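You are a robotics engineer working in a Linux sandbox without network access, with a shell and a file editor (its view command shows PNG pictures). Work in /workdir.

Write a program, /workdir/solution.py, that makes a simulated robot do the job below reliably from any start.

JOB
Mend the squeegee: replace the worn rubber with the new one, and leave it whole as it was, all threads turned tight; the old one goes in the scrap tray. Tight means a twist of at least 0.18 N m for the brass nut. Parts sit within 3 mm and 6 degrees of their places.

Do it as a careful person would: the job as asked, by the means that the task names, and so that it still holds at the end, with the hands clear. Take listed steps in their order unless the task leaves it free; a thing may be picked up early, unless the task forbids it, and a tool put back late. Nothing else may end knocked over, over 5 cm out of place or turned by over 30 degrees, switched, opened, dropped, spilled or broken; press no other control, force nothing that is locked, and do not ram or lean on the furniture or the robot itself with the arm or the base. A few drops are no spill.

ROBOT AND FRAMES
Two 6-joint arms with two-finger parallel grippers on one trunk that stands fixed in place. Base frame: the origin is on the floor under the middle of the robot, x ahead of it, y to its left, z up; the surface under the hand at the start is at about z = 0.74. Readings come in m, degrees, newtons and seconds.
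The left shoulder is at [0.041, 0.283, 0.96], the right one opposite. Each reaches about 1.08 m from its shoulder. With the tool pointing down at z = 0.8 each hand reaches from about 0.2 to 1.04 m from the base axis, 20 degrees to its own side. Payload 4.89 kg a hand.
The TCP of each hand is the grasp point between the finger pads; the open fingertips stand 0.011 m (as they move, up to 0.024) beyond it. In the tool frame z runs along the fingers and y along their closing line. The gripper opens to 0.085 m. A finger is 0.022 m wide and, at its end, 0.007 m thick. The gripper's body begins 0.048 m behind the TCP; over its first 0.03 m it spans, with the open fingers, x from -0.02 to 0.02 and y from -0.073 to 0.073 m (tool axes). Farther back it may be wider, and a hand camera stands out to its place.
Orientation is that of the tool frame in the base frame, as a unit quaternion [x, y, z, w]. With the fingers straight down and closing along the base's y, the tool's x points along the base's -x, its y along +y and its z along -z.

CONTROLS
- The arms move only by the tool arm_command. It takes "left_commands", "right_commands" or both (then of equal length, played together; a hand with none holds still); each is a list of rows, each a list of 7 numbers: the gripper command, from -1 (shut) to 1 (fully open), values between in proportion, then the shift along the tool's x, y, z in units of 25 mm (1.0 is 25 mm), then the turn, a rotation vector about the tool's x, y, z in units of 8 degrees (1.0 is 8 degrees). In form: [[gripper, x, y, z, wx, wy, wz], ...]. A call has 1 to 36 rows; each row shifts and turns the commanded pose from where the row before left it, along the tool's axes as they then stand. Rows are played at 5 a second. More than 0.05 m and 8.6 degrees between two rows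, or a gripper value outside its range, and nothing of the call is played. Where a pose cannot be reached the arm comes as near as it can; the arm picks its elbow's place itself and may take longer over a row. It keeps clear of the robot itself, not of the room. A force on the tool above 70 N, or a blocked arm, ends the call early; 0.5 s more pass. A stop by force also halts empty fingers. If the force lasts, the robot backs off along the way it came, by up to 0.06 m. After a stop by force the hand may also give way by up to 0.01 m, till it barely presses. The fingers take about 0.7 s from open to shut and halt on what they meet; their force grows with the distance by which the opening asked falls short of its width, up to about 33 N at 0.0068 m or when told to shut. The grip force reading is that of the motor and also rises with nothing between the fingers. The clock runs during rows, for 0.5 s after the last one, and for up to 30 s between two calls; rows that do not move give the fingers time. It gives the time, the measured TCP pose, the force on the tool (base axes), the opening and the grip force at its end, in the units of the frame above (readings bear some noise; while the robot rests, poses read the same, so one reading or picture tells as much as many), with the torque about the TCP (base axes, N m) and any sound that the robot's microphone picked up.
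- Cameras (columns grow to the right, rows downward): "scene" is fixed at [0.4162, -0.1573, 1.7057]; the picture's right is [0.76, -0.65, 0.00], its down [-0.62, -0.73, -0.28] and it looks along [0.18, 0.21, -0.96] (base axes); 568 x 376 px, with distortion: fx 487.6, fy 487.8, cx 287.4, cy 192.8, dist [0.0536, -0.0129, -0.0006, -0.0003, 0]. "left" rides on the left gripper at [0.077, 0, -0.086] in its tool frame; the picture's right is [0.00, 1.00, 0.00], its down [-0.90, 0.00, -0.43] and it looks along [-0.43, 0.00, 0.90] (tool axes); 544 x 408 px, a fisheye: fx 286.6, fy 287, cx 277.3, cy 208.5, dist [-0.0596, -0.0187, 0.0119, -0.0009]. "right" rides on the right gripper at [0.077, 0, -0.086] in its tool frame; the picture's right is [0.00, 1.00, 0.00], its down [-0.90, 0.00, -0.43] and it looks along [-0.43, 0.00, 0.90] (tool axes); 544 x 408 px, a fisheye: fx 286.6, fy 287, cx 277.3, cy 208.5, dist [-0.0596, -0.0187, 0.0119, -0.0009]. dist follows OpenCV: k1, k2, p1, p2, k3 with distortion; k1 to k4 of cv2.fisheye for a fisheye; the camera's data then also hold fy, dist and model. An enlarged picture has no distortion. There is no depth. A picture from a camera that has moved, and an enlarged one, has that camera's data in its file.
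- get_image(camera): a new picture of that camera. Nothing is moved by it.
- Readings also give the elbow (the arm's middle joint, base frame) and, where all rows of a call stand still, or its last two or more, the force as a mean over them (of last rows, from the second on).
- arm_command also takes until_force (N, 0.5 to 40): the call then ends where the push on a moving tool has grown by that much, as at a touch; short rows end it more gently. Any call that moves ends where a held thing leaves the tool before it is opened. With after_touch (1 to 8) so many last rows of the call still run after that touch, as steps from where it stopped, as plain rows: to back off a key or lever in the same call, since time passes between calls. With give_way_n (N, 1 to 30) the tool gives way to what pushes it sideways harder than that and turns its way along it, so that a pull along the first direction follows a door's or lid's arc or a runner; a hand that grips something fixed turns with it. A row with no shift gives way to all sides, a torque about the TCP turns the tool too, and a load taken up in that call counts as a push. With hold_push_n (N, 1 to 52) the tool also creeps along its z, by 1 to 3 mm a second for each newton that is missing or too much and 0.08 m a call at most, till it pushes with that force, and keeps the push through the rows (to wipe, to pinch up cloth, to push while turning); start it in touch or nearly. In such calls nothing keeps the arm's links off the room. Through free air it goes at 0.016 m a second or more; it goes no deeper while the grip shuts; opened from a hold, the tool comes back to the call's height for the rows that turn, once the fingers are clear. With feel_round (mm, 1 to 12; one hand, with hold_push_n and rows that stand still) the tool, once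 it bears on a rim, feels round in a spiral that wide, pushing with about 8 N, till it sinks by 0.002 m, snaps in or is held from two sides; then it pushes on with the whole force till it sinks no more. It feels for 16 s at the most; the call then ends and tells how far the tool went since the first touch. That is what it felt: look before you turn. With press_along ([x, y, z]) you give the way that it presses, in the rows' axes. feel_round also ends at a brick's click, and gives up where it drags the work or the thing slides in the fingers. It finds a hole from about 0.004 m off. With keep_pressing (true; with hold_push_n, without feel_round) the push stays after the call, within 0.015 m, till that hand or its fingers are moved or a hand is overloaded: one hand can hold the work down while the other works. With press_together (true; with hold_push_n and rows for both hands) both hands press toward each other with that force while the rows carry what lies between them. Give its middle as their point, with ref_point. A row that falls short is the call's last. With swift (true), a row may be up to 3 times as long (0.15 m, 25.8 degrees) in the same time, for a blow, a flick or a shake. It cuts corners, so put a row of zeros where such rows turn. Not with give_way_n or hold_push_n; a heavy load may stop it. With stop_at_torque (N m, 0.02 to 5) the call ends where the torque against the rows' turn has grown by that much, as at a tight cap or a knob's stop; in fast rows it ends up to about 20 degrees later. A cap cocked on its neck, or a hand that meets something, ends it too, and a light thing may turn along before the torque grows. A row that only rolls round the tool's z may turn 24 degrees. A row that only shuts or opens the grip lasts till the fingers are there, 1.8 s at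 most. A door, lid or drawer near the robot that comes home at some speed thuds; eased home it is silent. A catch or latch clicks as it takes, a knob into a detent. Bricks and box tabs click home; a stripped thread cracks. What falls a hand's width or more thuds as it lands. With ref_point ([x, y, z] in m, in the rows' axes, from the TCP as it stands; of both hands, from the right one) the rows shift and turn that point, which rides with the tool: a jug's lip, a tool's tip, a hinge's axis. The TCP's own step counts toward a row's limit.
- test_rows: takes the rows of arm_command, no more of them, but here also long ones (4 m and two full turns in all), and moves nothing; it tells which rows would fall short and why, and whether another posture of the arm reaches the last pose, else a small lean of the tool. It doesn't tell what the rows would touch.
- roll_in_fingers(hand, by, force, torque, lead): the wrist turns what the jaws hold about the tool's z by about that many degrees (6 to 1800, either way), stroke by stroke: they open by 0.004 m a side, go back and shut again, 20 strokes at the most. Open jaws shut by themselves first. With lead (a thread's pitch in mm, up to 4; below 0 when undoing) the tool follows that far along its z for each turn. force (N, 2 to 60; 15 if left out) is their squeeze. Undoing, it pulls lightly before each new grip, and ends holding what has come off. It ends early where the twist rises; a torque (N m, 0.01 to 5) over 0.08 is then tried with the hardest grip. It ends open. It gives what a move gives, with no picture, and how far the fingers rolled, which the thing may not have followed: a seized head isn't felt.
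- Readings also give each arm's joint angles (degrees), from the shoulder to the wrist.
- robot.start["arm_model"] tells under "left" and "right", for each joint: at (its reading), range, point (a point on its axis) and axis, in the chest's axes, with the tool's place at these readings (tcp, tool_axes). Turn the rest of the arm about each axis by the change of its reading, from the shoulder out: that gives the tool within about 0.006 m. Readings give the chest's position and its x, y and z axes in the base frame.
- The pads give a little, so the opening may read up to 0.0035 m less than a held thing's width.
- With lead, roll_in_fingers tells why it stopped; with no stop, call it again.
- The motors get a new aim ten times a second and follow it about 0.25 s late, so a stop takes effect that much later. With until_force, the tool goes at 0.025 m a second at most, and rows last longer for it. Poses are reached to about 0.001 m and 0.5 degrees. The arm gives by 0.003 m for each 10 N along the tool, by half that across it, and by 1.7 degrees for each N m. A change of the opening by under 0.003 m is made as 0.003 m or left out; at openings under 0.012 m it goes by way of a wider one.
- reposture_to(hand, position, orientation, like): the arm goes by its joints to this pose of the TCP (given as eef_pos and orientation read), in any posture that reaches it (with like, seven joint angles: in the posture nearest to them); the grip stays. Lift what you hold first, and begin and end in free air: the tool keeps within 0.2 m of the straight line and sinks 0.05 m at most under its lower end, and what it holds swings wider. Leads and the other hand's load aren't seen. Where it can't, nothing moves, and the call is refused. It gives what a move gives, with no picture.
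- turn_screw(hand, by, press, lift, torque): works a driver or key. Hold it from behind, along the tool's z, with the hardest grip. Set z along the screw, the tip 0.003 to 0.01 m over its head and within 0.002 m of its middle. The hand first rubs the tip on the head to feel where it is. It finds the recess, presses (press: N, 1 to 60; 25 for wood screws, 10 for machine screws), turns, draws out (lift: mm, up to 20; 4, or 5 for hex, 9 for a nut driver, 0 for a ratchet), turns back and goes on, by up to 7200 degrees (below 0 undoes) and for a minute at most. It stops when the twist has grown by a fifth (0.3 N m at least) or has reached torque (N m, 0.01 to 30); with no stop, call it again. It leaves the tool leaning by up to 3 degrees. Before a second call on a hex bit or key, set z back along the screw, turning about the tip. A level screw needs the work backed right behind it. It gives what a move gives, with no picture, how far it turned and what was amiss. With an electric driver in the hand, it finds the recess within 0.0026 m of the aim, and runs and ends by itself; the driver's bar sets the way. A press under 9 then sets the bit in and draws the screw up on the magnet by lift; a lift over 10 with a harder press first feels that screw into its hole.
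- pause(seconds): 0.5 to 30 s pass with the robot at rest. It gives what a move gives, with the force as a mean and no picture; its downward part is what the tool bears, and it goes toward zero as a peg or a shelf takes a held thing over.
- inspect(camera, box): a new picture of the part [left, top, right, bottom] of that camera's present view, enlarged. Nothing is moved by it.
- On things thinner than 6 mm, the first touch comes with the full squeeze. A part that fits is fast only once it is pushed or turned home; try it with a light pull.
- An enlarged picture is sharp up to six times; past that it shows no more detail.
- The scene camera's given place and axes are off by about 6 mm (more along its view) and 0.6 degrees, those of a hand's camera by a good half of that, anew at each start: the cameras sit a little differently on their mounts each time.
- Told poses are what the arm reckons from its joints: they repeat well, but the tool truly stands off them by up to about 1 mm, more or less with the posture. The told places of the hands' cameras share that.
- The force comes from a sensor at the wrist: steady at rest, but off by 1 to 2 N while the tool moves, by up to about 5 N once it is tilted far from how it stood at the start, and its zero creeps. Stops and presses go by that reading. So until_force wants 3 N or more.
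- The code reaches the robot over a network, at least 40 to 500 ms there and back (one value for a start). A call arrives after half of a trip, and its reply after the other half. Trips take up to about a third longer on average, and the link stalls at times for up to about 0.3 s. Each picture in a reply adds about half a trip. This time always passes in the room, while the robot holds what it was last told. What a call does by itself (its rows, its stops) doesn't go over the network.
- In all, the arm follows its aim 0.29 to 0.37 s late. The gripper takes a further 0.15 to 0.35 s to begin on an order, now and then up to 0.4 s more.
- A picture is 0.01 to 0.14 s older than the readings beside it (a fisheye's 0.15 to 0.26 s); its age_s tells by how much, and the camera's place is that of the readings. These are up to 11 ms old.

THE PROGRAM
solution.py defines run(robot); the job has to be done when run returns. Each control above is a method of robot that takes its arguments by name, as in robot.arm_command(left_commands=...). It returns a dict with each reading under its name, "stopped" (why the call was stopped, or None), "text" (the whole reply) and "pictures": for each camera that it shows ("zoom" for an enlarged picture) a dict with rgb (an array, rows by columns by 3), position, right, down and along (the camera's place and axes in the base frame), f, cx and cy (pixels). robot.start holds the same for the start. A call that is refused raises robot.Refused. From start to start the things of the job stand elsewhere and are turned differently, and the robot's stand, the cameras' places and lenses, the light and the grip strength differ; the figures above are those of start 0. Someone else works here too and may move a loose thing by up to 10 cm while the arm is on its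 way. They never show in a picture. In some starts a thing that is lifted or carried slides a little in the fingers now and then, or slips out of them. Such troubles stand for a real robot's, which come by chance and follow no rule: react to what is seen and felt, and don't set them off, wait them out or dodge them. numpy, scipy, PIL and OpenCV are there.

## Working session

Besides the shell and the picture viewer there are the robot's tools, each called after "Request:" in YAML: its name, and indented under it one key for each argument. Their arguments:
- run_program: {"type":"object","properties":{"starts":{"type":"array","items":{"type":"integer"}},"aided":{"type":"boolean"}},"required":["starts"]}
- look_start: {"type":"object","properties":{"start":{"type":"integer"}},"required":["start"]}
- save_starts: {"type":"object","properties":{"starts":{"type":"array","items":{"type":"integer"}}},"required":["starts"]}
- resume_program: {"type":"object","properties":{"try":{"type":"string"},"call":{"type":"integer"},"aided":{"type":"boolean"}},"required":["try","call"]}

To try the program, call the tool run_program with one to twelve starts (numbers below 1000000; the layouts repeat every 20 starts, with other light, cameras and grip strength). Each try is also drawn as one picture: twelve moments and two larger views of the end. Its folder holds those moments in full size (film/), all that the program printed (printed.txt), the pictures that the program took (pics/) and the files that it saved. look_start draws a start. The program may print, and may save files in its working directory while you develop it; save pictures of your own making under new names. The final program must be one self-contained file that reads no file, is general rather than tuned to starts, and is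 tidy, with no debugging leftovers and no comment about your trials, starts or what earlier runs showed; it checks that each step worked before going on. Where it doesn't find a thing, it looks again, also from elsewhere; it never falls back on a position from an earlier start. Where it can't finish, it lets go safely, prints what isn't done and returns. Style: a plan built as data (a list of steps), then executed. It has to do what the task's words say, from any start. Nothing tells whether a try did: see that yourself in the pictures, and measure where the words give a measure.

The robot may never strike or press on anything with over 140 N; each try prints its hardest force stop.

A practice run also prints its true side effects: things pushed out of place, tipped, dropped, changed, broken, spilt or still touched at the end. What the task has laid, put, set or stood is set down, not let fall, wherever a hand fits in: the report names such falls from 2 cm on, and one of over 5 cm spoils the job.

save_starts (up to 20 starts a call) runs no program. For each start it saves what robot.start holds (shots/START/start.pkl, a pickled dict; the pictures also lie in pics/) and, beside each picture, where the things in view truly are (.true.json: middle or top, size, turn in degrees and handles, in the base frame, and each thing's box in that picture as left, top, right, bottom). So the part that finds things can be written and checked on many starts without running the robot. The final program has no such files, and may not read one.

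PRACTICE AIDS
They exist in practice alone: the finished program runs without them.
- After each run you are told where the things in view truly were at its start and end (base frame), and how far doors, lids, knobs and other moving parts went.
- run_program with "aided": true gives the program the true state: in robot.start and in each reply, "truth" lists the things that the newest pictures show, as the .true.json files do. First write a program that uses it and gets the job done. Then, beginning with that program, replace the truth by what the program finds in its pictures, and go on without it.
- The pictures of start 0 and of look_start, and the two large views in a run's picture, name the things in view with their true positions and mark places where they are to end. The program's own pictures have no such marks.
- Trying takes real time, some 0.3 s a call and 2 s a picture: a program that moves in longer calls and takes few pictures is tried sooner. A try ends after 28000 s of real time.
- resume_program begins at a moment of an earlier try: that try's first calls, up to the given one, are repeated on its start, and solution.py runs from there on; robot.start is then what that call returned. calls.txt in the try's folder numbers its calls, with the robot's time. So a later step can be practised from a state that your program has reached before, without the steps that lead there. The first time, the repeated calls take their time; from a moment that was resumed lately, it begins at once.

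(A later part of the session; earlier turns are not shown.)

```bash
cd /workdir; ls; ls dev runs shots | head -120; cat dev/lib.py
```

```text
dev
pics
runs
shots
solution.py
start0
v
dev:
col.py
e1.py
e2.py
e3.py
lib.py
mont.py
pk.py

runs:
002_start0
003_start0
004_start0
005_start0
006_start0
007_start0
007_start14
007_start2
008_start14
009_start14
010_start1
010_start10
010_start11
010_start12
010_start14
010_start3
010_start4
010_start5
010_start6
010_start7
010_start8
010_start9

shots:
0
1
10
11
12
13
14
15
16
17
18
19
2
3
4
5
6
7
8
9
import numpy as np, cv2, json
from scipy.spatial.transform import Rotation as Rot
np.set_printoptions(precision=4,suppress=True,linewidth=200)
def log(*a):
    with open('log.txt','a') as f: print(*a,file=f)
def down(yaw_deg=0.0, lean=0.0):
    return (Rot.from_euler('z', yaw_deg, degrees=True) * Rot.from_quat([0,1,0,0]) * Rot.from_euler('y', lean, degrees=True))
def reach(w): return float(np.interp(w,[0,.014,.03,.04,.052,.065,.0853],[.0246,.0249,.0239,.023,.0211,.0184,.0113]))
def G(w): return float(np.clip(w/0.085*2-1,-1,1))
class Arm:
    def __init__(s, robot, side):
        s.robot=robot; s.side=side; s.take(robot.start)
        s.grip=G(s.width)
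        if robot.start[side+'_finger_force']>10: s.grip=-1.0
    def take(s, r):
        s.r=r
        s.p=np.array(r[s.side+'_eef_pos']); s.R=Rot.from_quat(r[s.side+'_orientation'])
        s.width=r[s.side+'_width']; s.f=np.array(r[s.side+'_ft_force']); s.t=np.array(r[s.side+'_ft_torque'])
        return r
    @property
    def yaw(s): return (s.R*down(0).inv()).as_euler('ZYX',degrees=True)[0]
    def split(s,R):
        z=R.apply([0,0,1]); ax=np.cross([0,0,-1],z); n=np.linalg.norm(ax)
        tv=ax/n*np.arctan2(n,-z[2]) if n>1e-9 else np.zeros(3)
        y=(Rot.from_rotvec(-tv)*R*down(0).inv()).as_euler('ZYX',degrees=True)[0]
        return y,tv
    def rows(s,p,R,step=0.03,turn=8,n=1):
        p0=s.p;R0=s.R; p=np.array(p,float)
        y0,t0=s.split(R0); y1,t1=s.split(R)
        n=int(max(n,np.ceil(np.linalg.norm(p-p0)/step),np.ceil(np.hypot(y1-y0,np.degrees(np.linalg.norm(t1-t0)))/turn)))
        Rs=[Rot.from_rotvec(t0+(t1-t0)*i/n)*down(y0+(y1-y0)*i/n) for i in range(n+1)]
        out=[[s.grip,*(Rs[i].inv().apply((p-p0)/n)/0.025),*((Rs[i].inv()*Rs[i+1]).as_rotvec(degrees=True)/8)] for i in range(n)]
        return [[float(x) for x in r] for r in out]
    def cmd(s,rows,**k):
        r=s.take(s.robot.arm_command(**{s.side+'_commands':rows},**k)); s.grip=rows[-1][0]
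        return r
    def still(s,n=2,w=None): return [[s.grip if w is None else G(w),0,0,0,0,0,0]]*n
    def move(s,p,R=None,step=0.03,rest=0,**k):
        R=s.R if R is None else R
        rows=s.rows(p,R,step)+s.still(rest)
        for i in range(0,len(rows),36):
            r=s.cmd(rows[i:i+36],**k)
            if r['stopped']: break
        return r
    def exact(s,p,R,tol=.0003):
        s.move(p,R,rest=1)
        for _ in range(3):
            if np.linalg.norm(s.p-p)<tol: break
            s.move(p,R,rest=1)
    def by(s,d,**k): return s.move(s.p+np.array(d),**k)
    def jaws(s,w,n=1): return s.cmd(s.still(n,w))
    def rollrows(s,deg,dz=0,g=None,per=22.5):
        n=int(np.ceil(abs(deg)/per))
        return [[s.grip if g is None else g,0,0,-dz/n/.025,0,0,-deg/n/8]]*n
    def roll(s,deg,dz=0,per=22.5,rest=0,**k):
        return s.cmd(s.rollrows(deg,dz,per=per)+s.still(rest),**k)
    def show(s,tag=''):
        e=(s.R*down(0).inv()).as_euler('ZYX',degrees=True)
        log(s.side[0],tag,'t',s.r['time_s'],'p',s.p,'e',e.round(1),'w',s.width,'gf',s.r[s.side+'_finger_force'],'f',s.f,'tq',s.t,'STOP '+s.r['stopped'][:70] if s.r['stopped'] else '', [l for l in s.r['text'].split('\n') if not l.startswith(('left','right','chest','time','stopped'))] or '')
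    def pic(s,tag,at=None,size=.06):
        import pickle
        r=s.robot.get_image(camera=s.side); c=r['pictures'][s.side]
        out={'wide':c,'truth':r.get('truth'),'p':s.p,'q':s.R.as_quat(),'w':s.width,'side':s.side}
        if at is not None:
            d=np.array(at)-c['position']; x,y,z=d@c['right'],d@c['down'],d@c['along']
            rr=np.hypot(x,y); th=np.arctan2(rr,z); u=c['cx']+c['f']*th*x/rr; v=c['cy']+c['f']*th*y/rr; h=c['f']*size/2/np.linalg.norm(d)
            out['zoom']=s.robot.inspect(camera=s.side,box=[int(max(0,u-h)),int(max(0,v-h)),int(min(544,u+h)),int(min(408,v+h))])['pictures']['zoom']
        pickle.dump(out,open(f'{tag}.pkl','wb'))
        return things(r)
def things(r):
    t=r.get('truth') or []
    return t['things'] if isinstance(t,dict) else t
def find(t,name): return [x for x in t if name in x['name']]
def truth(robot,cam='right',names=('nut',),y=None):
    t=things(robot.get_image(camera=cam))
    log('   ',[(x['name'],x.get('centre'),x['yaw'],x.get('tilt')) for x in t if any(n in x['name'] for n in names) and (y is None or abs(x['centre'][1]-y)<.03)])
    return t
def both(L,R,pl,pr,Rl=None,Rr=None,step=.01,rest=0,**k):
    Rl=Rl or L.R; Rr=Rr or R.R
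    n=max(len(L.rows(pl,Rl,step)),len(R.rows(pr,Rr,step)))
    r=L.robot.arm_command(left_commands=L.rows(pl,Rl,step,n=n)+L.still(rest),right_commands=R.rows(pr,Rr,step,n=n)+R.still(rest),**k)
    L.take(r);R.take(r); return r
def both_by(L,R,dl,dr,**k): return both(L,R,L.p+dl,R.p+dr,**k)
```

```bash
cd /workdir; cat dev/e1.py dev/e2.py dev/e3.py; cat dev/pk.py dev/mont.py dev/col.py
```

```text
def run(robot):
    L=Arm(robot,'left');R=Arm(robot,'right')
    t=R.pic('a'); c=np.array(find(t,'clamp bar')[0]['centre']); c[2]=0
    Rr=down(90,-4);Rl=down(-90,-4)
    def tcp(Rm,corner): return np.array(corner)-Rm.apply([-.011,0,reach(.02)])
    R.grip=L.grip=G(.02)
    R.move(tcp(Rr,c+[.004,-.114,.83]),Rr); R.show()
    L.move(tcp(Rl,c+[.004,.114,.87]),Rl); L.show()
    for a,Rm,s in((R,Rr,-1),(L,Rl,1)):
        a.exact(tcp(Rm,c+[.004,s*.114,.773]),Rm); a.show('above')
        a.by([0,0,-.015],step=.001,until_force=3); a.show('wall'); log(a.p+Rm.apply([-.011,0,reach(.02)]))
        a.by([0,0,.0008],rest=2); a.show('up')
    both_by(L,R,[0,-.004,0],[0,.004,0],step=.002,rest=3); L.show('in'); R.show('in')
    for i in range(3):
        both_by(L,R,[0,-.0007,0],[0,.0007,0],step=.002,rest=3); L.show('in'); R.show('in')
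    R.pic('squeezeR',c+[0,-.11,.77],.08); L.pic('squeezeL',c+[0,.11,.77],.08)
    for i in range(4):
        both_by(L,R,[0,0,.009],[0,0,.009],step=.003,rest=3); L.show('lift'); R.show('lift'); truth(robot,names=('bar','worn','handle'))
    R.pic('liftedR')
    both_by(L,R,[.07,0,0],[.07,0,0],step=.01,rest=2); L.show('fw'); R.show('fw')
    both_by(L,R,[0,0,-.036],[0,0,-.036],step=.008,rest=2); L.show('dn'); R.show('dn')
    both_by(L,R,[0,0,-.012],[0,0,-.012],step=.001,until_force=3); L.show('set'); R.show('set'); truth(robot,names=('bar','worn','handle'))
    both_by(L,R,[0,.008,0],[0,-.008,0],step=.002); L.show('out'); R.show('out')
    both_by(L,R,[0,.0,.08],[0,0,.08],step=.02); truth(robot,names=('bar','worn','handle'))
    L.move([.5,.4,1.0],down(0))
    R.grip=1; R.move(c+[0,0,.96],down(0),rest=2); R.pic('survey3')
    R.move(c+[0,0,.85],down(0),rest=2); R.pic('bare',c+[0,0,.788],.05)
    R.move(c+[0,0,.86],down(90),rest=2); R.pic('bare90',c+[0,0,.788],.05)
    R.move(c+[0.07,0,.85],down(90),rest=2); R.pic('stack90',c+[0.07,0,.771],.05)
def run(robot):
    L=Arm(robot,'left');R=Arm(robot,'right')
    t=R.pic('a'); c=np.array(find(t,'clamp bar')[0]['centre']); c[2]=0
    Rr=down(90,-4);Rl=down(-90,-4)
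    def tcp(Rm,corner): return np.array(corner)-Rm.apply([-.011,0,reach(.02)])
    R.grip=L.grip=G(.02)
    R.move(tcp(Rr,c+[.004,-.114,.83]),Rr); R.show()
    L.move(tcp(Rl,c+[.004,.114,.87]),Rl); L.show()
    for a,Rm,s in((R,Rr,-1),(L,Rl,1)):
        a.exact(tcp(Rm,c+[.004,s*.114,.773]),Rm); a.show('above')
        a.by([0,0,-.015],step=.001,until_force=3); a.show('wall'); log(a.p+Rm.apply([-.011,0,reach(.02)]))
        a.by([0,0,.0008],rest=2); a.show('up')
    both_by(L,R,[0,-.004,0],[0,.004,0],step=.002,rest=3); L.show('in'); R.show('in')
    for i in range(6):
        both_by(L,R,[0,-.001,0],[0,.001,0],step=.002,rest=3); L.show('in'); R.show('in')
        if L.f[1]-R.f[1]>20: break
    both_by(L,R,[0,0,.036],[0,0,.036],step=.003,rest=3); L.show('lift'); R.show('lift'); truth(robot,names=('bar','worn','handle'))
    R.pic('liftedR')
    both_by(L,R,[.07,0,0],[.07,0,0],step=.01,rest=2); L.show('fw'); R.show('fw')
    both_by(L,R,[0,0,-.036],[0,0,-.036],step=.008,rest=2); L.show('dn'); R.show('dn')
    both_by(L,R,[0,0,-.012],[0,0,-.012],step=.001,until_force=3); L.show('set'); R.show('set'); truth(robot,names=('bar','worn','handle'))
    both_by(L,R,[0,.008,0],[0,-.008,0],step=.002); L.show('out'); R.show('out')
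    both_by(L,R,[0,.0,.08],[0,0,.08],step=.02); truth(robot,names=('bar','worn','handle'))
    L.move([.5,.4,1.0],down(0))

    N=('bar','rubber','handle')
    def press(p,yaw):
        R.grip=-1; R.move([p[0],p[1],.825],down(yaw)); R.move([p[0],p[1],.808],down(yaw)); R.by([0,0,-.02],step=.0015,until_force=6); R.show('press'); R.move([p[0],p[1],.825],down(yaw))
    R.grip=G(.075); R.move(c+[0,-.215,.86],down(0),rest=2); t=R.pic('new_before',c+[0,-.215,.769],.08)
    q=np.array(find(t,'new rubber')[0]['centre']); q[2]=0
    R.exact(q+[0,0,.763+reach(.052)],down(0)); R.jaws(0); R.show('grip'); R.pic('new_grip')
    R.move(q+[0,0,.825],down(0),rest=3); R.show('up'); R.pic('new_held',R.p+[.06,0,-.015],.05)
    R.exact(c+[.0105,0,.818],down(-90)); R.show('over'); R.pic('new_over'); truth(robot,names=N)
    R.by([0,0,-.03],step=.0015,until_force=5); R.show('on'); truth(robot,names=N)
    R.jaws(.062); R.show('open'); truth(robot,names=N)
    R.move(c+[.01,0,.85],down(-90),rest=2); R.pic('new_on',c+[0,0,.769],.08)
    press(c+[0,-.0375,0],-90); press(c+[0,.0375,0],-90); 
    R.grip=G(.05); R.move(c+[.07,0,.85],down(-90),rest=2); t=R.pic('bar_before',c+[.07,0,.771],.08)
    q=np.array(find(t,'bar')[0]['centre']); q[2]=0
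    R.exact(q+[0,0,.765+reach(.03)],down(-90)); R.jaws(0); R.show('grip'); R.pic('bar_grip')
    R.move(q+[0,0,.825],down(-90),rest=3); R.show('up'); R.pic('bar_held')
    R.exact(c+[.0015,0.0005,.822],down(-90)); R.show('over'); R.pic('bar_over'); truth(robot,names=N)
    R.by([0,0,-.03],step=.0015,until_force=5); R.show('on'); truth(robot,names=N)
    R.jaws(.042); R.show('open'); truth(robot,names=N)
    R.move(c+[0,0,.85],down(-90),rest=2); R.pic('bar_on',c+[0,0,.779],.08)
    press(c+[0,-.0375,0],-90); press(c+[0,.0375,0],-90)
    R.grip=G(.075); R.move(c+[.08,0,.85],down(-90),rest=2); t=R.pic('worn_before',c+[.08,0,.761],.08)
    q=np.array(find(t,'worn')[0]['centre']); q[2]=0
    R.exact(q+[0,0,.7545+reach(.052)],down(-90)); R.jaws(0); R.show('grip')
    R.move(q+[0,0,.835],down(-90),rest=3); R.show('up'); R.pic('worn_held')
    q=np.array(find(robot.start['truth'] if False else t,'tray')[0]['centre']) if find(t,'tray') else c+[.002,.24,0]; q[2]=0
    R.move(q+[0,0,.835],down(0),rest=2); R.pic('worn_over'); R.move(q+[0,0,.786],down(0)); R.by([0,0,-.015],step=.001,until_force=3); R.show('set')
    R.jaws(.062); R.show('open'); R.move(q+[0,0,.9],down(0),rest=2); R.pic('tray_done'); truth(robot,names=N+('tray',))
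    for k,(u,start) in enumerate(((0,130),(.075,60))):
        R.grip=G(.034); R.move(c+[-.108,u,.85],down(68),rest=2); t=R.pic(f'nutp{k}',c+[-.108,u,.762])
        q=[np.array(x['centre']) for x in find(t,'nut') if abs(x['centre'][1]-c[1]-u)<.02][0]; q[2]=0
        R.exact(q+[0,0,.7545+reach(.014)],down(68)); R.jaws(0); R.show('grip'); R.pic(f'nutg{k}',R.p-[0,0,.017])
        R.move(q+[0,0,.83],down(68),rest=2); R.pic(f'nuth{k}',R.p-[0,0,.017])
        n=c+[0.0005,u,0]
        R.move(n+[0,0,.83],down(start),rest=2); R.pic(f'nuto{k}',R.p-[0,0,.025],.07)
        R.exact(n+[0.001*k,0,.818],down(start)); R.by([0,0,-.01],step=.0007,until_force=3); R.show('touch'); truth(robot,y=n[1])
        R.by([0,0,-.0012],rest=3); R.show('press')
        R.roll(-180,-.0005,rest=2); R.show('first'); truth(robot,y=n[1])
        z=R.p[2]
        for i in range(14):
            R.cmd(R.still(1,.044)+R.rollrows(180,0,G(.044))); 
            R.cmd(R.rows(n+[0,0,max(z-.0005*i,.8064)],down(start))+R.still(1,0))
            R.roll(-180,-.0005,stop_at_torque=.1); R.show('turn')
            if R.r['stopped']: break
        truth(robot,y=n[1])
        for j in range(14):
            R.roll(-5,rest=2); R.show('tight')
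            if R.t[2]>.3: break
        R.jaws(.044); truth(robot,y=n[1]); R.by([0,0,.04],rest=2); R.pic(f'nutd{k}',n+[0,0,.789])
        if abs(R.yaw-0)>60: R.move(R.p,down(0))
def rel(a,t,name):
    xs=find(t,name)
    if not xs: log('   unseen',name); return
    x=min(xs,key=lambda x:np.linalg.norm(np.array(x['centre'])-a.p))
    log('   rel',name,(a.R.inv().apply(np.array(x['centre'])-a.p)*1000).round(1),'yaw',round((x['yaw']-a.yaw+90)%180-90,1),'tilt',x['tilt'],'at',x['centre'],'w',a.width,a.r['stopped'] or '')
def run(robot):
    A={k:Arm(robot,k) for k in('left','right')}
    c=np.array(find(things(robot.start),'clamp bar')[0]['centre']); c[2]=0
    def park(a): a.move([a.p[0],a.p[1],max(a.p[2],.9)]); a.move([.5,c[1]*.5+(.42 if a.side=='left' else -.42),1.0],down(0),step=.04)
    a=A['right']; park(A['left'])
    a.move(c+[0,0,.96],down(0),rest=2,step=.04); a.pic(f'right_survey')
    for i,(yaw,z,dx) in enumerate([(0,.85,.02),(90,.87,0),(0,.87,-.04),(-90,.85,0)]):
        a.move(c+[dx,0,z],down(yaw),rest=2); a.pic(f'right_cal{i}',c+[0,0,.789],.07)
    n=c+[0,-.075,0]; z=.779+.0025+reach(.014)
    a.grip=G(.044); a.exact(n+[0,0,.84],down(-90)); a.pic(f'nut_on',n+[0,0,.789])
    a.exact(n+[0,0,z],down(-90))
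    for i in range(13):
        rows=a.rows(n+[0,0,z+min(i,12)*.0005],down(-90))+a.still(1,0)+a.rollrows(180,.0005*(i<12),-1)
        a.cmd(rows+(a.still(1,.044)+a.rollrows(-180,0,G(.044)) if i<12 else []))
    a.by([0,0,.003],rest=3); a.show('pull')
    if a.f[2]>-1.5:
        a.move(n+[0,0,.83],down(90),rest=2); rel(a,a.pic('nut_held',a.p-[0,0,.017]),'nut')
        q=n+[-.108,0,0]
        for j in range(5):
            a.move((n if j%2 else q)+[0,0,.83],down(90-20*(j%2)),rest=2,step=.02); st=a.r['stopped']; rel(a,a.pic(f'nut_c{j}',a.p-[0,0,.017]),'nut')
            if st: break
        if not st:
            a.move(q+[0,0,.786],down(90)); a.move(q+[0,0,.770],down(90),step=.001,until_force=3); a.jaws(.03)
        a.move([*a.p[:2],.85],down(90),rest=2); rel(a,a.pic('nut_parked',[*a.p[:2],.762]),'nut')
    else: a.jaws(.044); a.by([0,0,.05])
    for rep in range(2):
        a.grip=G(.07); a.move(c+[0,-.2,.92],down(0),rest=2); t=a.pic(f'new_far{rep}'); x=find(t,'new rubber')[0]; log('new',x['centre'],x['yaw'],x['tilt'])
        for j in range(2):
            q=np.array(x['centre']); yaw=(x['yaw']+90)%180-90
            a.move([*q[:2],.85],down(yaw),rest=2); t=a.pic(f'new_near{rep}{j}'); x=find(t,'new rubber')[0]; log('new',x['centre'],x['yaw'],x['tilt'])
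            if np.linalg.norm(x['centre']-q)<.002: break
        if x['tilt']>3: break
        a.exact(q+[0,0,-.0015+reach(.052)],down(yaw)); a.show('down'); a.jaws(0); a.show('grip'); rel(a,a.pic(f'new_grip{rep}'),'new')
        if a.width<.04: a.jaws(.07); a.by([0,0,.05]); continue
        a.move([*q[:2],.825],down(yaw),rest=2); st=a.r['stopped']; rel(a,a.pic(f'new_up{rep}'),'new')
        for j in range(4):
            if st: break
            a.move([*q[:2],.825] if j%2 else c+[.01,0,.83],down(yaw if j%2 else -90),rest=2,step=.02); st=a.r['stopped']; rel(a,a.pic(f'new_c{rep}{j}'),'new')
        if not st:
            a.move(q+[0,0,.027],down(yaw)); a.by([0,0,-.015],step=.001,until_force=3); a.jaws(.07)
        a.move([*a.p[:2],.87],rest=2); a.grip=G(.07); rel(a,a.pic(f'new_end{rep}'),'new')
import sys,pickle
from PIL import Image, ImageDraw
out,cols,d=sys.argv[1],int(sys.argv[2]),sys.argv[3]
ims=[]
for t in sys.argv[4:]:
    k='zoom' if t.endswith('+') else 'wide'
    p=pickle.load(open(f"{d}/{t.rstrip('+')}.pkl",'rb'))
    i=Image.fromarray(p[k]['rgb']); ImageDraw.Draw(i).text((3,3),t,fill=(255,255,0)); ims.append(i)
w=max(i.width for i in ims);h=max(i.height for i in ims)
M=Image.new('RGB',(w*cols,h*((len(ims)+cols-1)//cols)))
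for k,i in enumerate(ims): M.paste(i,(k%cols*w,k//cols*h))
M.save(out)
import sys
from PIL import Image, ImageDraw
out,cols=sys.argv[1],int(sys.argv[2]); fs=sys.argv[3:]
sc=1.0
if fs[0].startswith('x'): sc=float(fs[0][1:]); fs=fs[1:]
ims=[Image.open(f).convert('RGB') for f in fs]
ims=[i.resize((int(i.width*sc),int(i.height*sc)),Image.LANCZOS) for i in ims]
w=max(i.width for i in ims);h=max(i.height for i in ims)
M=Image.new('RGB',(w*cols,h*((len(ims)+cols-1)//cols)))
for k,i in enumerate(ims):
    ImageDraw.Draw(i).text((3,3),fs[k].split('/')[-1],fill=(255,255,0))
    M.paste(i,(k%cols*w,k//cols*h))
M.save(out)
import pickle,glob,json,numpy as np,cv2
from PIL import Image
def proj(c,P):
    q=(P-c['position'])@np.array([c['right'],c['down'],c['along']]).T
    r=np.hypot(q[:,0],q[:,1]); th=np.arctan2(r,q[:,2]); k=c['dist']
    d=th*(1+k[0]*th**2+k[1]*th**4+k[2]*th**6+k[3]*th**8)/r
    return np.c_[c['cx']+c['f']*d*q[:,0],c['cy']+c['fy']*d*q[:,1]]
rng=np.random.default_rng(0)
regs={'board':(.06,.1,-.1,.1,.752),'ridge':(-.055,-.028,-.09,.09,.776),'bar':(-.006,.006,.03,.045,.779),'green':(-.08,.08,-.23,-.2,.769),'tray':(-.11,-.08,.21,.27,.756),'table':(-.25,-.17,-.2,.2,.74),'worn':(.022,.031,-.1,.1,.769)}
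fs=sorted(glob.glob('runs/0*/*_survey.pkl'))
print(' '*16+''.join(f'{k:>17s}' for k in regs))
for f in fs:
    p=pickle.load(open(f,'rb')); c=p['wide']; t=p['truth']; t=t['things'] if isinstance(t,dict) else t
    o=np.array([x for x in t if x['name']=='clamp bar'][0]['centre']); s=''
    L=np.log(cv2.GaussianBlur(c['rgb'].astype(np.float32),(0,0),1)+8)
    for k,(a,b,c0,d,z) in regs.items():
        P=np.c_[o[0]+rng.uniform(a,b,300),o[1]+rng.uniform(c0,d,300),np.full(300,z)]
        u=proj(c,P).round().astype(int); u=u[(u[:,0]>=0)&(u[:,0]<544)&(u[:,1]>=0)&(u[:,1]<408)]
        v=L[u[:,1],u[:,0]]; s+=f"  {np.median(v[:,0]-v[:,1]):5.2f} {np.median(v[:,1]-v[:,2]):5.2f} {np.exp(np.median(v.max(1)))-8:3.0f}"
    print(f"{f[9:-11]:16s}{s}")
```

```bash
cd /workdir; python dev/pk.py v/a.png 3 runs/010_start3 right_survey right_cal0 right_cal1 right_cal2 right_cal3 right_cal0+ right_cal1+ nut_on nut_on+; python -c "
import pickle,json
p=pickle.load(open('runs/010_start3/right_cal1.pkl','rb'))
for k in ('wide','zoom'): print({a:(b if a!='rgb' else b.shape) for a,b in p[k].items()})
print(json.dumps(p['truth'])[:3000])
s=pickle.load(open('shots/3/start.pkl','rb')); print(s.keys()); print(s['pictures'].keys()); print({a:(b if a!='rgb' else b.shape) for a,b in s['pictures']['scene'].items()}); print(s['arm_model'])
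"
```

```text
{'position': array([ 0.629 , -0.0163,  0.9565]), 'right': array([-1.0e+00,  3.0e-04,  1.3e-03]), 'down': array([8.000e-04, 9.015e-01, 4.327e-01]), 'along': array([-0.0011,  0.4327, -0.9015]), 'f': 286.6, 'cx': 277.3, 'cy': 208.5, 'fy': 287.0, 'dist': array([-0.0596, -0.0187,  0.0119, -0.0009]), 'model': 'fisheye', 'age_s': 0.18, 'rgb': (408, 544, 3)}
{'position': array([ 0.629 , -0.0163,  0.9564]), 'right': array([-1.0e+00,  6.0e-04,  1.3e-03]), 'down': array([0.001 , 0.9015, 0.4327]), 'along': array([-0.001 ,  0.4327, -0.9015]), 'f': 1384.8, 'cx': 275.9, 'cy': 302.5, 'age_s': 0.191, 'rgb': (544, 544, 3)}
[{"name": "new rubber", "centre": [0.631, -0.155, 0.764], "size": [0.22, 0.052, 0.009], "yaw": 0.0, "tilt": 0, "foot_top_z": [0.76, 0.769]}, {"name": "clamp bar", "centre": [0.629, 0.06, 0.774], "size": [0.22, 0.03, 0.01], "yaw": -90.0, "tilt": 0, "foot_top_z": [0.769, 0.779]}, {"name": "brass nut", "centre": [0.629, 0.135, 0.789], "size": [0.034, 0.014, 0.02], "yaw": -90.0, "tilt": 0, "foot_top_z": [0.779, 0.799]}, {"name": "brass nut", "centre": [0.629, 0.06, 0.789], "size": [0.034, 0.014, 0.02], "yaw": -90.0, "tilt": 0, "foot_top_z": [0.779, 0.799]}, {"name": "brass nut", "centre": [0.629, -0.015, 0.789], "size": [0.034, 0.014, 0.02], "yaw": -90.0, "tilt": 0, "foot_top_z": [0.779, 0.799]}, {"name": "worn rubber", "centre": [0.639, 0.06, 0.764], "size": [0.22, 0.052, 0.009], "yaw": -90.0, "tilt": 0, "foot_top_z": [0.76, 0.769]}, {"name": "scrap", "top": [0.631, 0.3, 0.756], "size": [0.104, 0.256], "yaw": -90.0}, {"name": "squeegee handle", "centre": [0.605, 0.06, 0.77], "size": [0.22, 0.084, 0.036], "yaw": -90.0, "tilt": 0, "foot_top_z": [0.752, 0.788]}, {"name": "mending board", "centre": [0.631, 0.06, 0.752], "size": [0.64, 0.28, 0.024], "yaw": -90.0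, "tilt": 0, "foot_top_z": [0.74, 0.764]}, {"name": "squeegee leaflet", "centre": [0.891, 0.06, 0.873], "size": [0.42, 0.193, 0.265], "yaw": -92.0, "tilt": 0, "foot_top_z": [0.74, 1.005]}, {"name": "scrap tray", "centre": [0.631, 0.3, 0.766], "size": [0.11, 0.262, 0.028], "yaw": -90.0, "tilt": 0, "foot_top_z": [0.752, 0.78]}, {"name": "number two stencil", "centre": [0.396, 0.45, 0.748], "size": [0.04, 0.052, 0.016], "yaw": -94.0, "tilt": 0, "foot_top_z": [0.74, 0.756]}, {"name": "letter a stencil", "centre": [0.636, 0.59, 0.748], "size": [0.04, 0.052, 0.016], "yaw": -178.0, "tilt": 0, "foot_top_z": [0.74, 0.756]}]
dict_keys(['stopped', 'text', 'time_s', 'left_eef_pos', 'left_orientation', 'left_ft_force', 'left_ft_torque', 'left_width', 'left_finger_force', 'left_joint angles', 'left_elbow', 'right_eef_pos', 'right_orientation', 'right_ft_force', 'right_ft_torque', 'right_width', 'right_finger_force', 'right_joint angles', 'right_elbow', 'chest position', 'chest axes', 'pictures', 'arm_model'])
dict_keys(['scene', 'right', 'left'])
{'position': array([0.3254, 0.7332, 1.3373]), 'right': array([-0.932 , -0.3624,  0.    ]), 'down': array([-0.2187,  0.5624, -0.7974]), 'along': array([ 0.289 , -0.7432, -0.6034]), 'f': 485.8, 'cx': 287.4, 'cy': 192.8, 'fy': 485.9, 'dist': array([ 0.0536, -0.0129, -0.0006, -0.0003,  0.    ]), 'model': 'radial', 'age_s': 0.022, 'rgb': (376, 568, 3)}
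{'left': {'at': [2.17, -6.99, 0.01, 105.27, 98.41, 90.03, 2.04], 'range': [[-170.0, 170.0], [-95.0, 112.0], [0.0, 0.0], [2.0, 164.0], [-66.0, 273.0], [-170.0, 170.0], [-175.0, 175.0]], 'point': [[0.06, 0.42, 0.0], [0.0548, 0.2821, 0.0], [0.0548, 0.2821, 0.0], [0.008, 0.415, 0.4218], [0.3957, 0.4003, 0.3654], [0.3908, 0.2734, 0.3654], [0.491, 0.2696, 0.2656]], 'axis': [[0.0, 0.0, -1.0], [0.0379, 0.9993, 0.0], [0.0, 0.0, 0.0], [0.0379, 0.9993, 0.0], [-0.0379, -0.9993, 0.0], [0.9993, -0.0379, 0.0024], [-0.0024, -0.0004, 1.0]], 'slides': [False, False, False, False, False, False, False], 'tcp': [0.4914, 0.2697, 0.1236], 'tool_axes': [[-1.0, 0.0022, -0.0024], [0.0022, 1.0, 0.0005], [0.0024, 0.0004, -1.0]]}, 'right': {'at': [12.65, 10.7, 0.0, 84.16, 94.83, 89.98, 12.65], 'range': [[-170.0, 170.0], [-95.0, 112.0], [0.0, 0.0], [2.0, 164.0], [-66.0, 273.0], [-170.0, 170.0], [-175.0, 175.0]], 'point': [[0.06, -0.42, 0.0], [0.0298, -0.2853, 0.0], [0.0298, -0.2853, 0.0], [0.1355, -0.3959, 0.4176], [0.5166, -0.3104, 0.3844], [0.4888, -0.1864, 0.3844], [0.5863, -0.1645, 0.2843]], 'axis': [[0.0, 0.0, 1.0], [-0.219, 0.9757, 0.0], [0.0, 0.0, 0.0], [-0.219, 0.9757, 0.0], [0.219, -0.9757, 0.0], [-0.9757, -0.219, 0.0006], [-0.0007, 0.0002, -1.0]], 'slides': [False, False, False, False, False, False, False], 'tcp': [0.5862, -0.1645, 0.1423], 'tool_axes': [[-1.0, 0.0, 0.0007], [0.0, 1.0, 0.0002], [-0.0007, 0.0002, -1.0]]}}
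```

View /workdir/v/a.png

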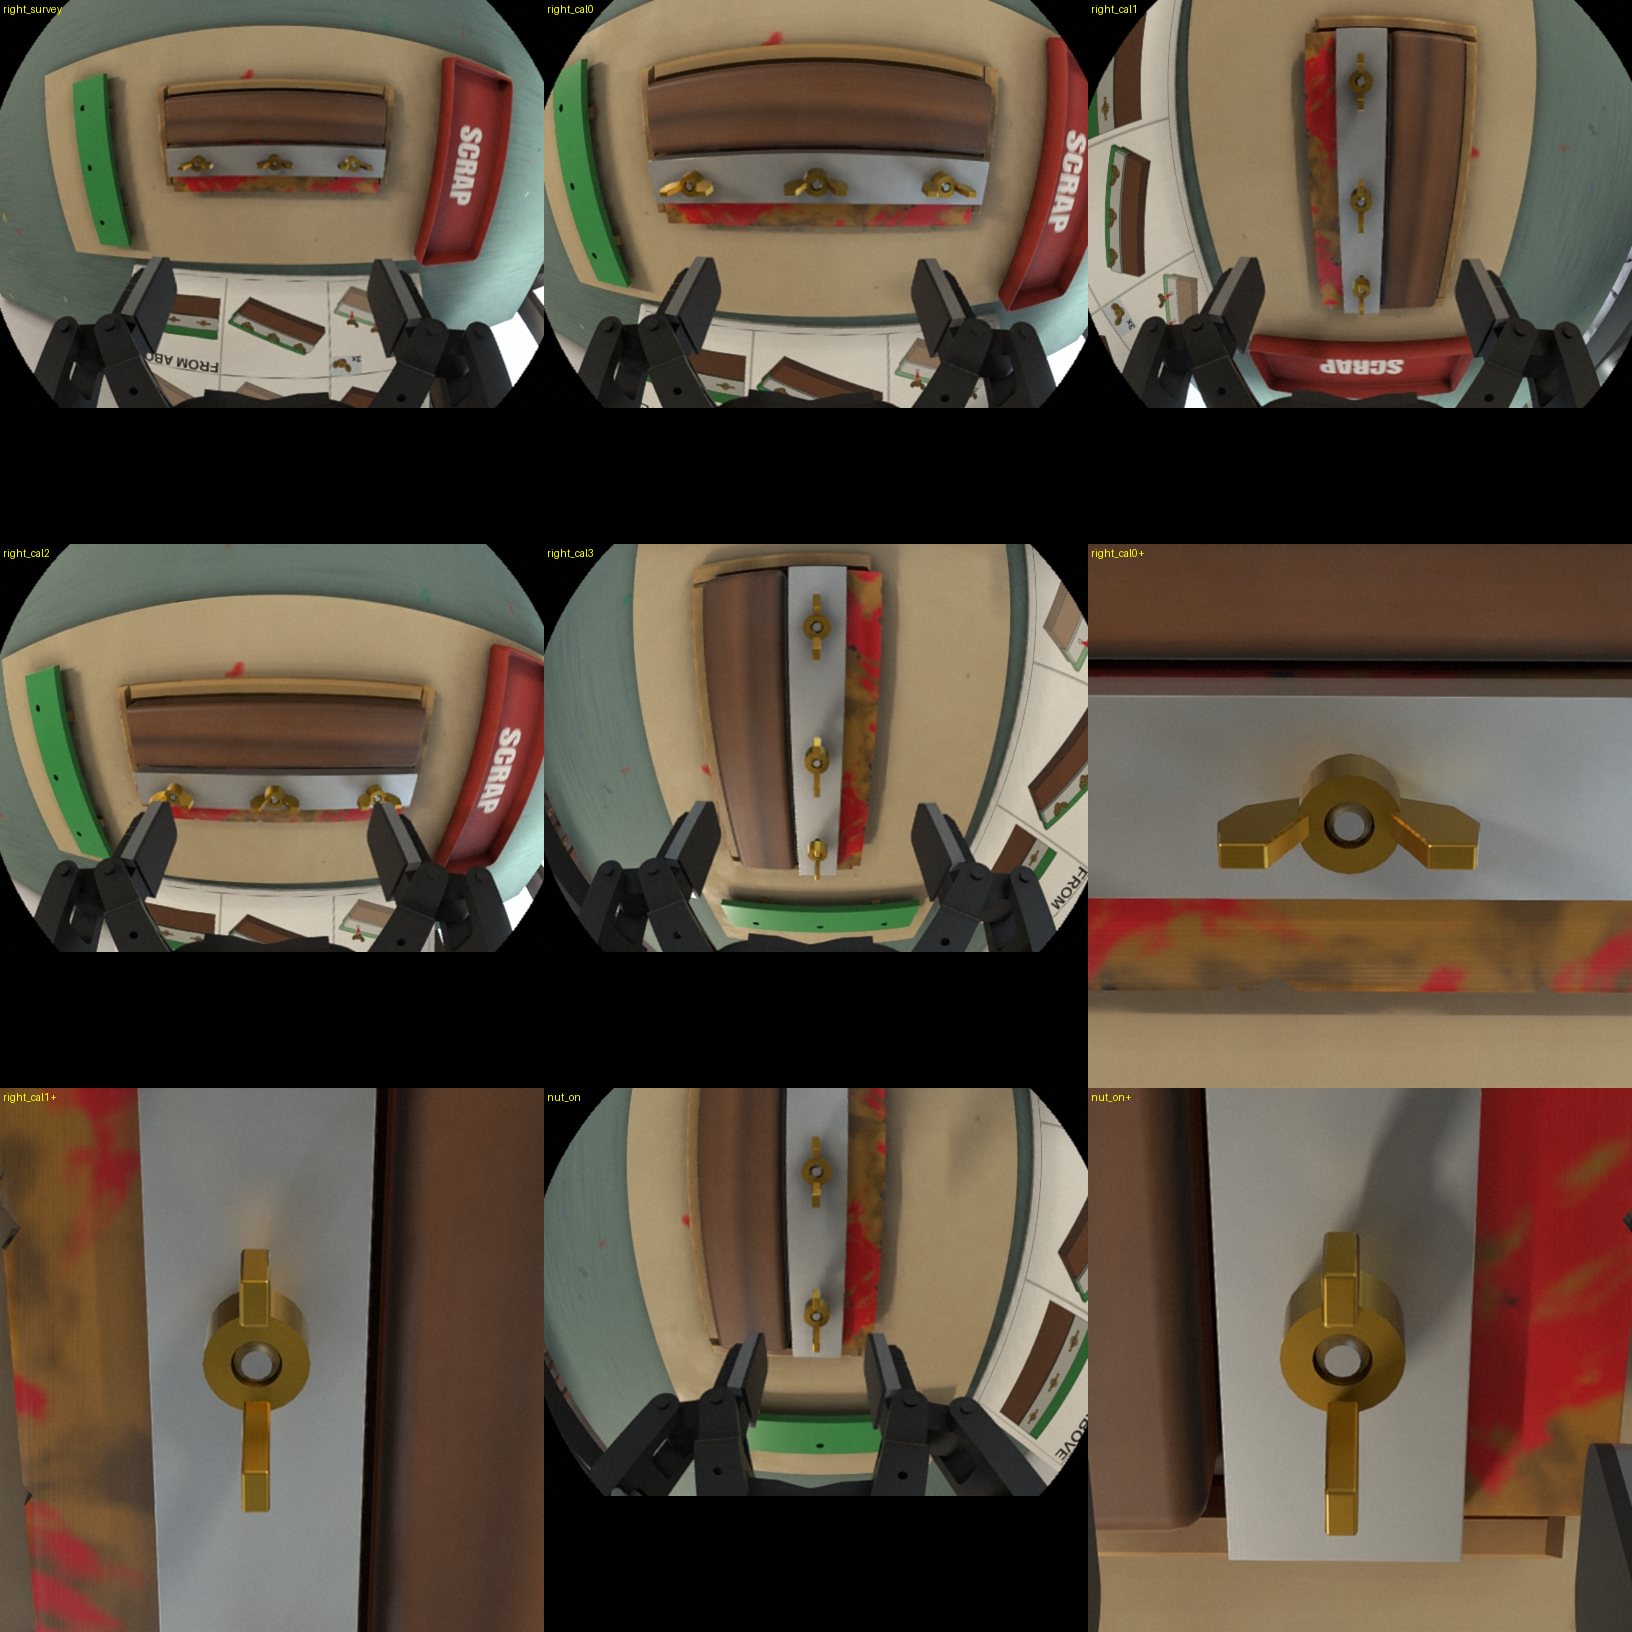

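```bash
cd /workdir; python dev/mont.py 2>/dev/null; python - <<'E'
import pickle
from PIL import Image, ImageDraw
L=[('008_start14','survey3'),('008_start14','bare'),('008_start14','bare+'),('008_start14','bare90+'),('009_start14','new_before'),('009_start14','new_held'),('009_start14','new_over'),('009_start14','new_on'),('009_start14','bar_before'),('009_start14','nutp0+'),('009_start14','nuth0+'),('009_start14','nuto0+')]
ims=[]
for d,t in L:
    k='zoom' if t.endswith('+') else 'wide'
    p=pickle.load(open(f"runs/{d}/{t.rstrip('+')}.pkl",'rb'))
    i=Image.fromarray(p[k]['rgb']); 
    if k=='zoom': i=i.resize((408,408))
    ImageDraw.Draw(i).text((3,3),t,fill=(255,255,0)); ims.append(i)
M=Image.new('RGB',(544*3,408*4))
for k,i in enumerate(ims): M.paste(i,(k%3*544,k//3*408))
M.save('v/a.png')
E
```

```text
(no output)
```

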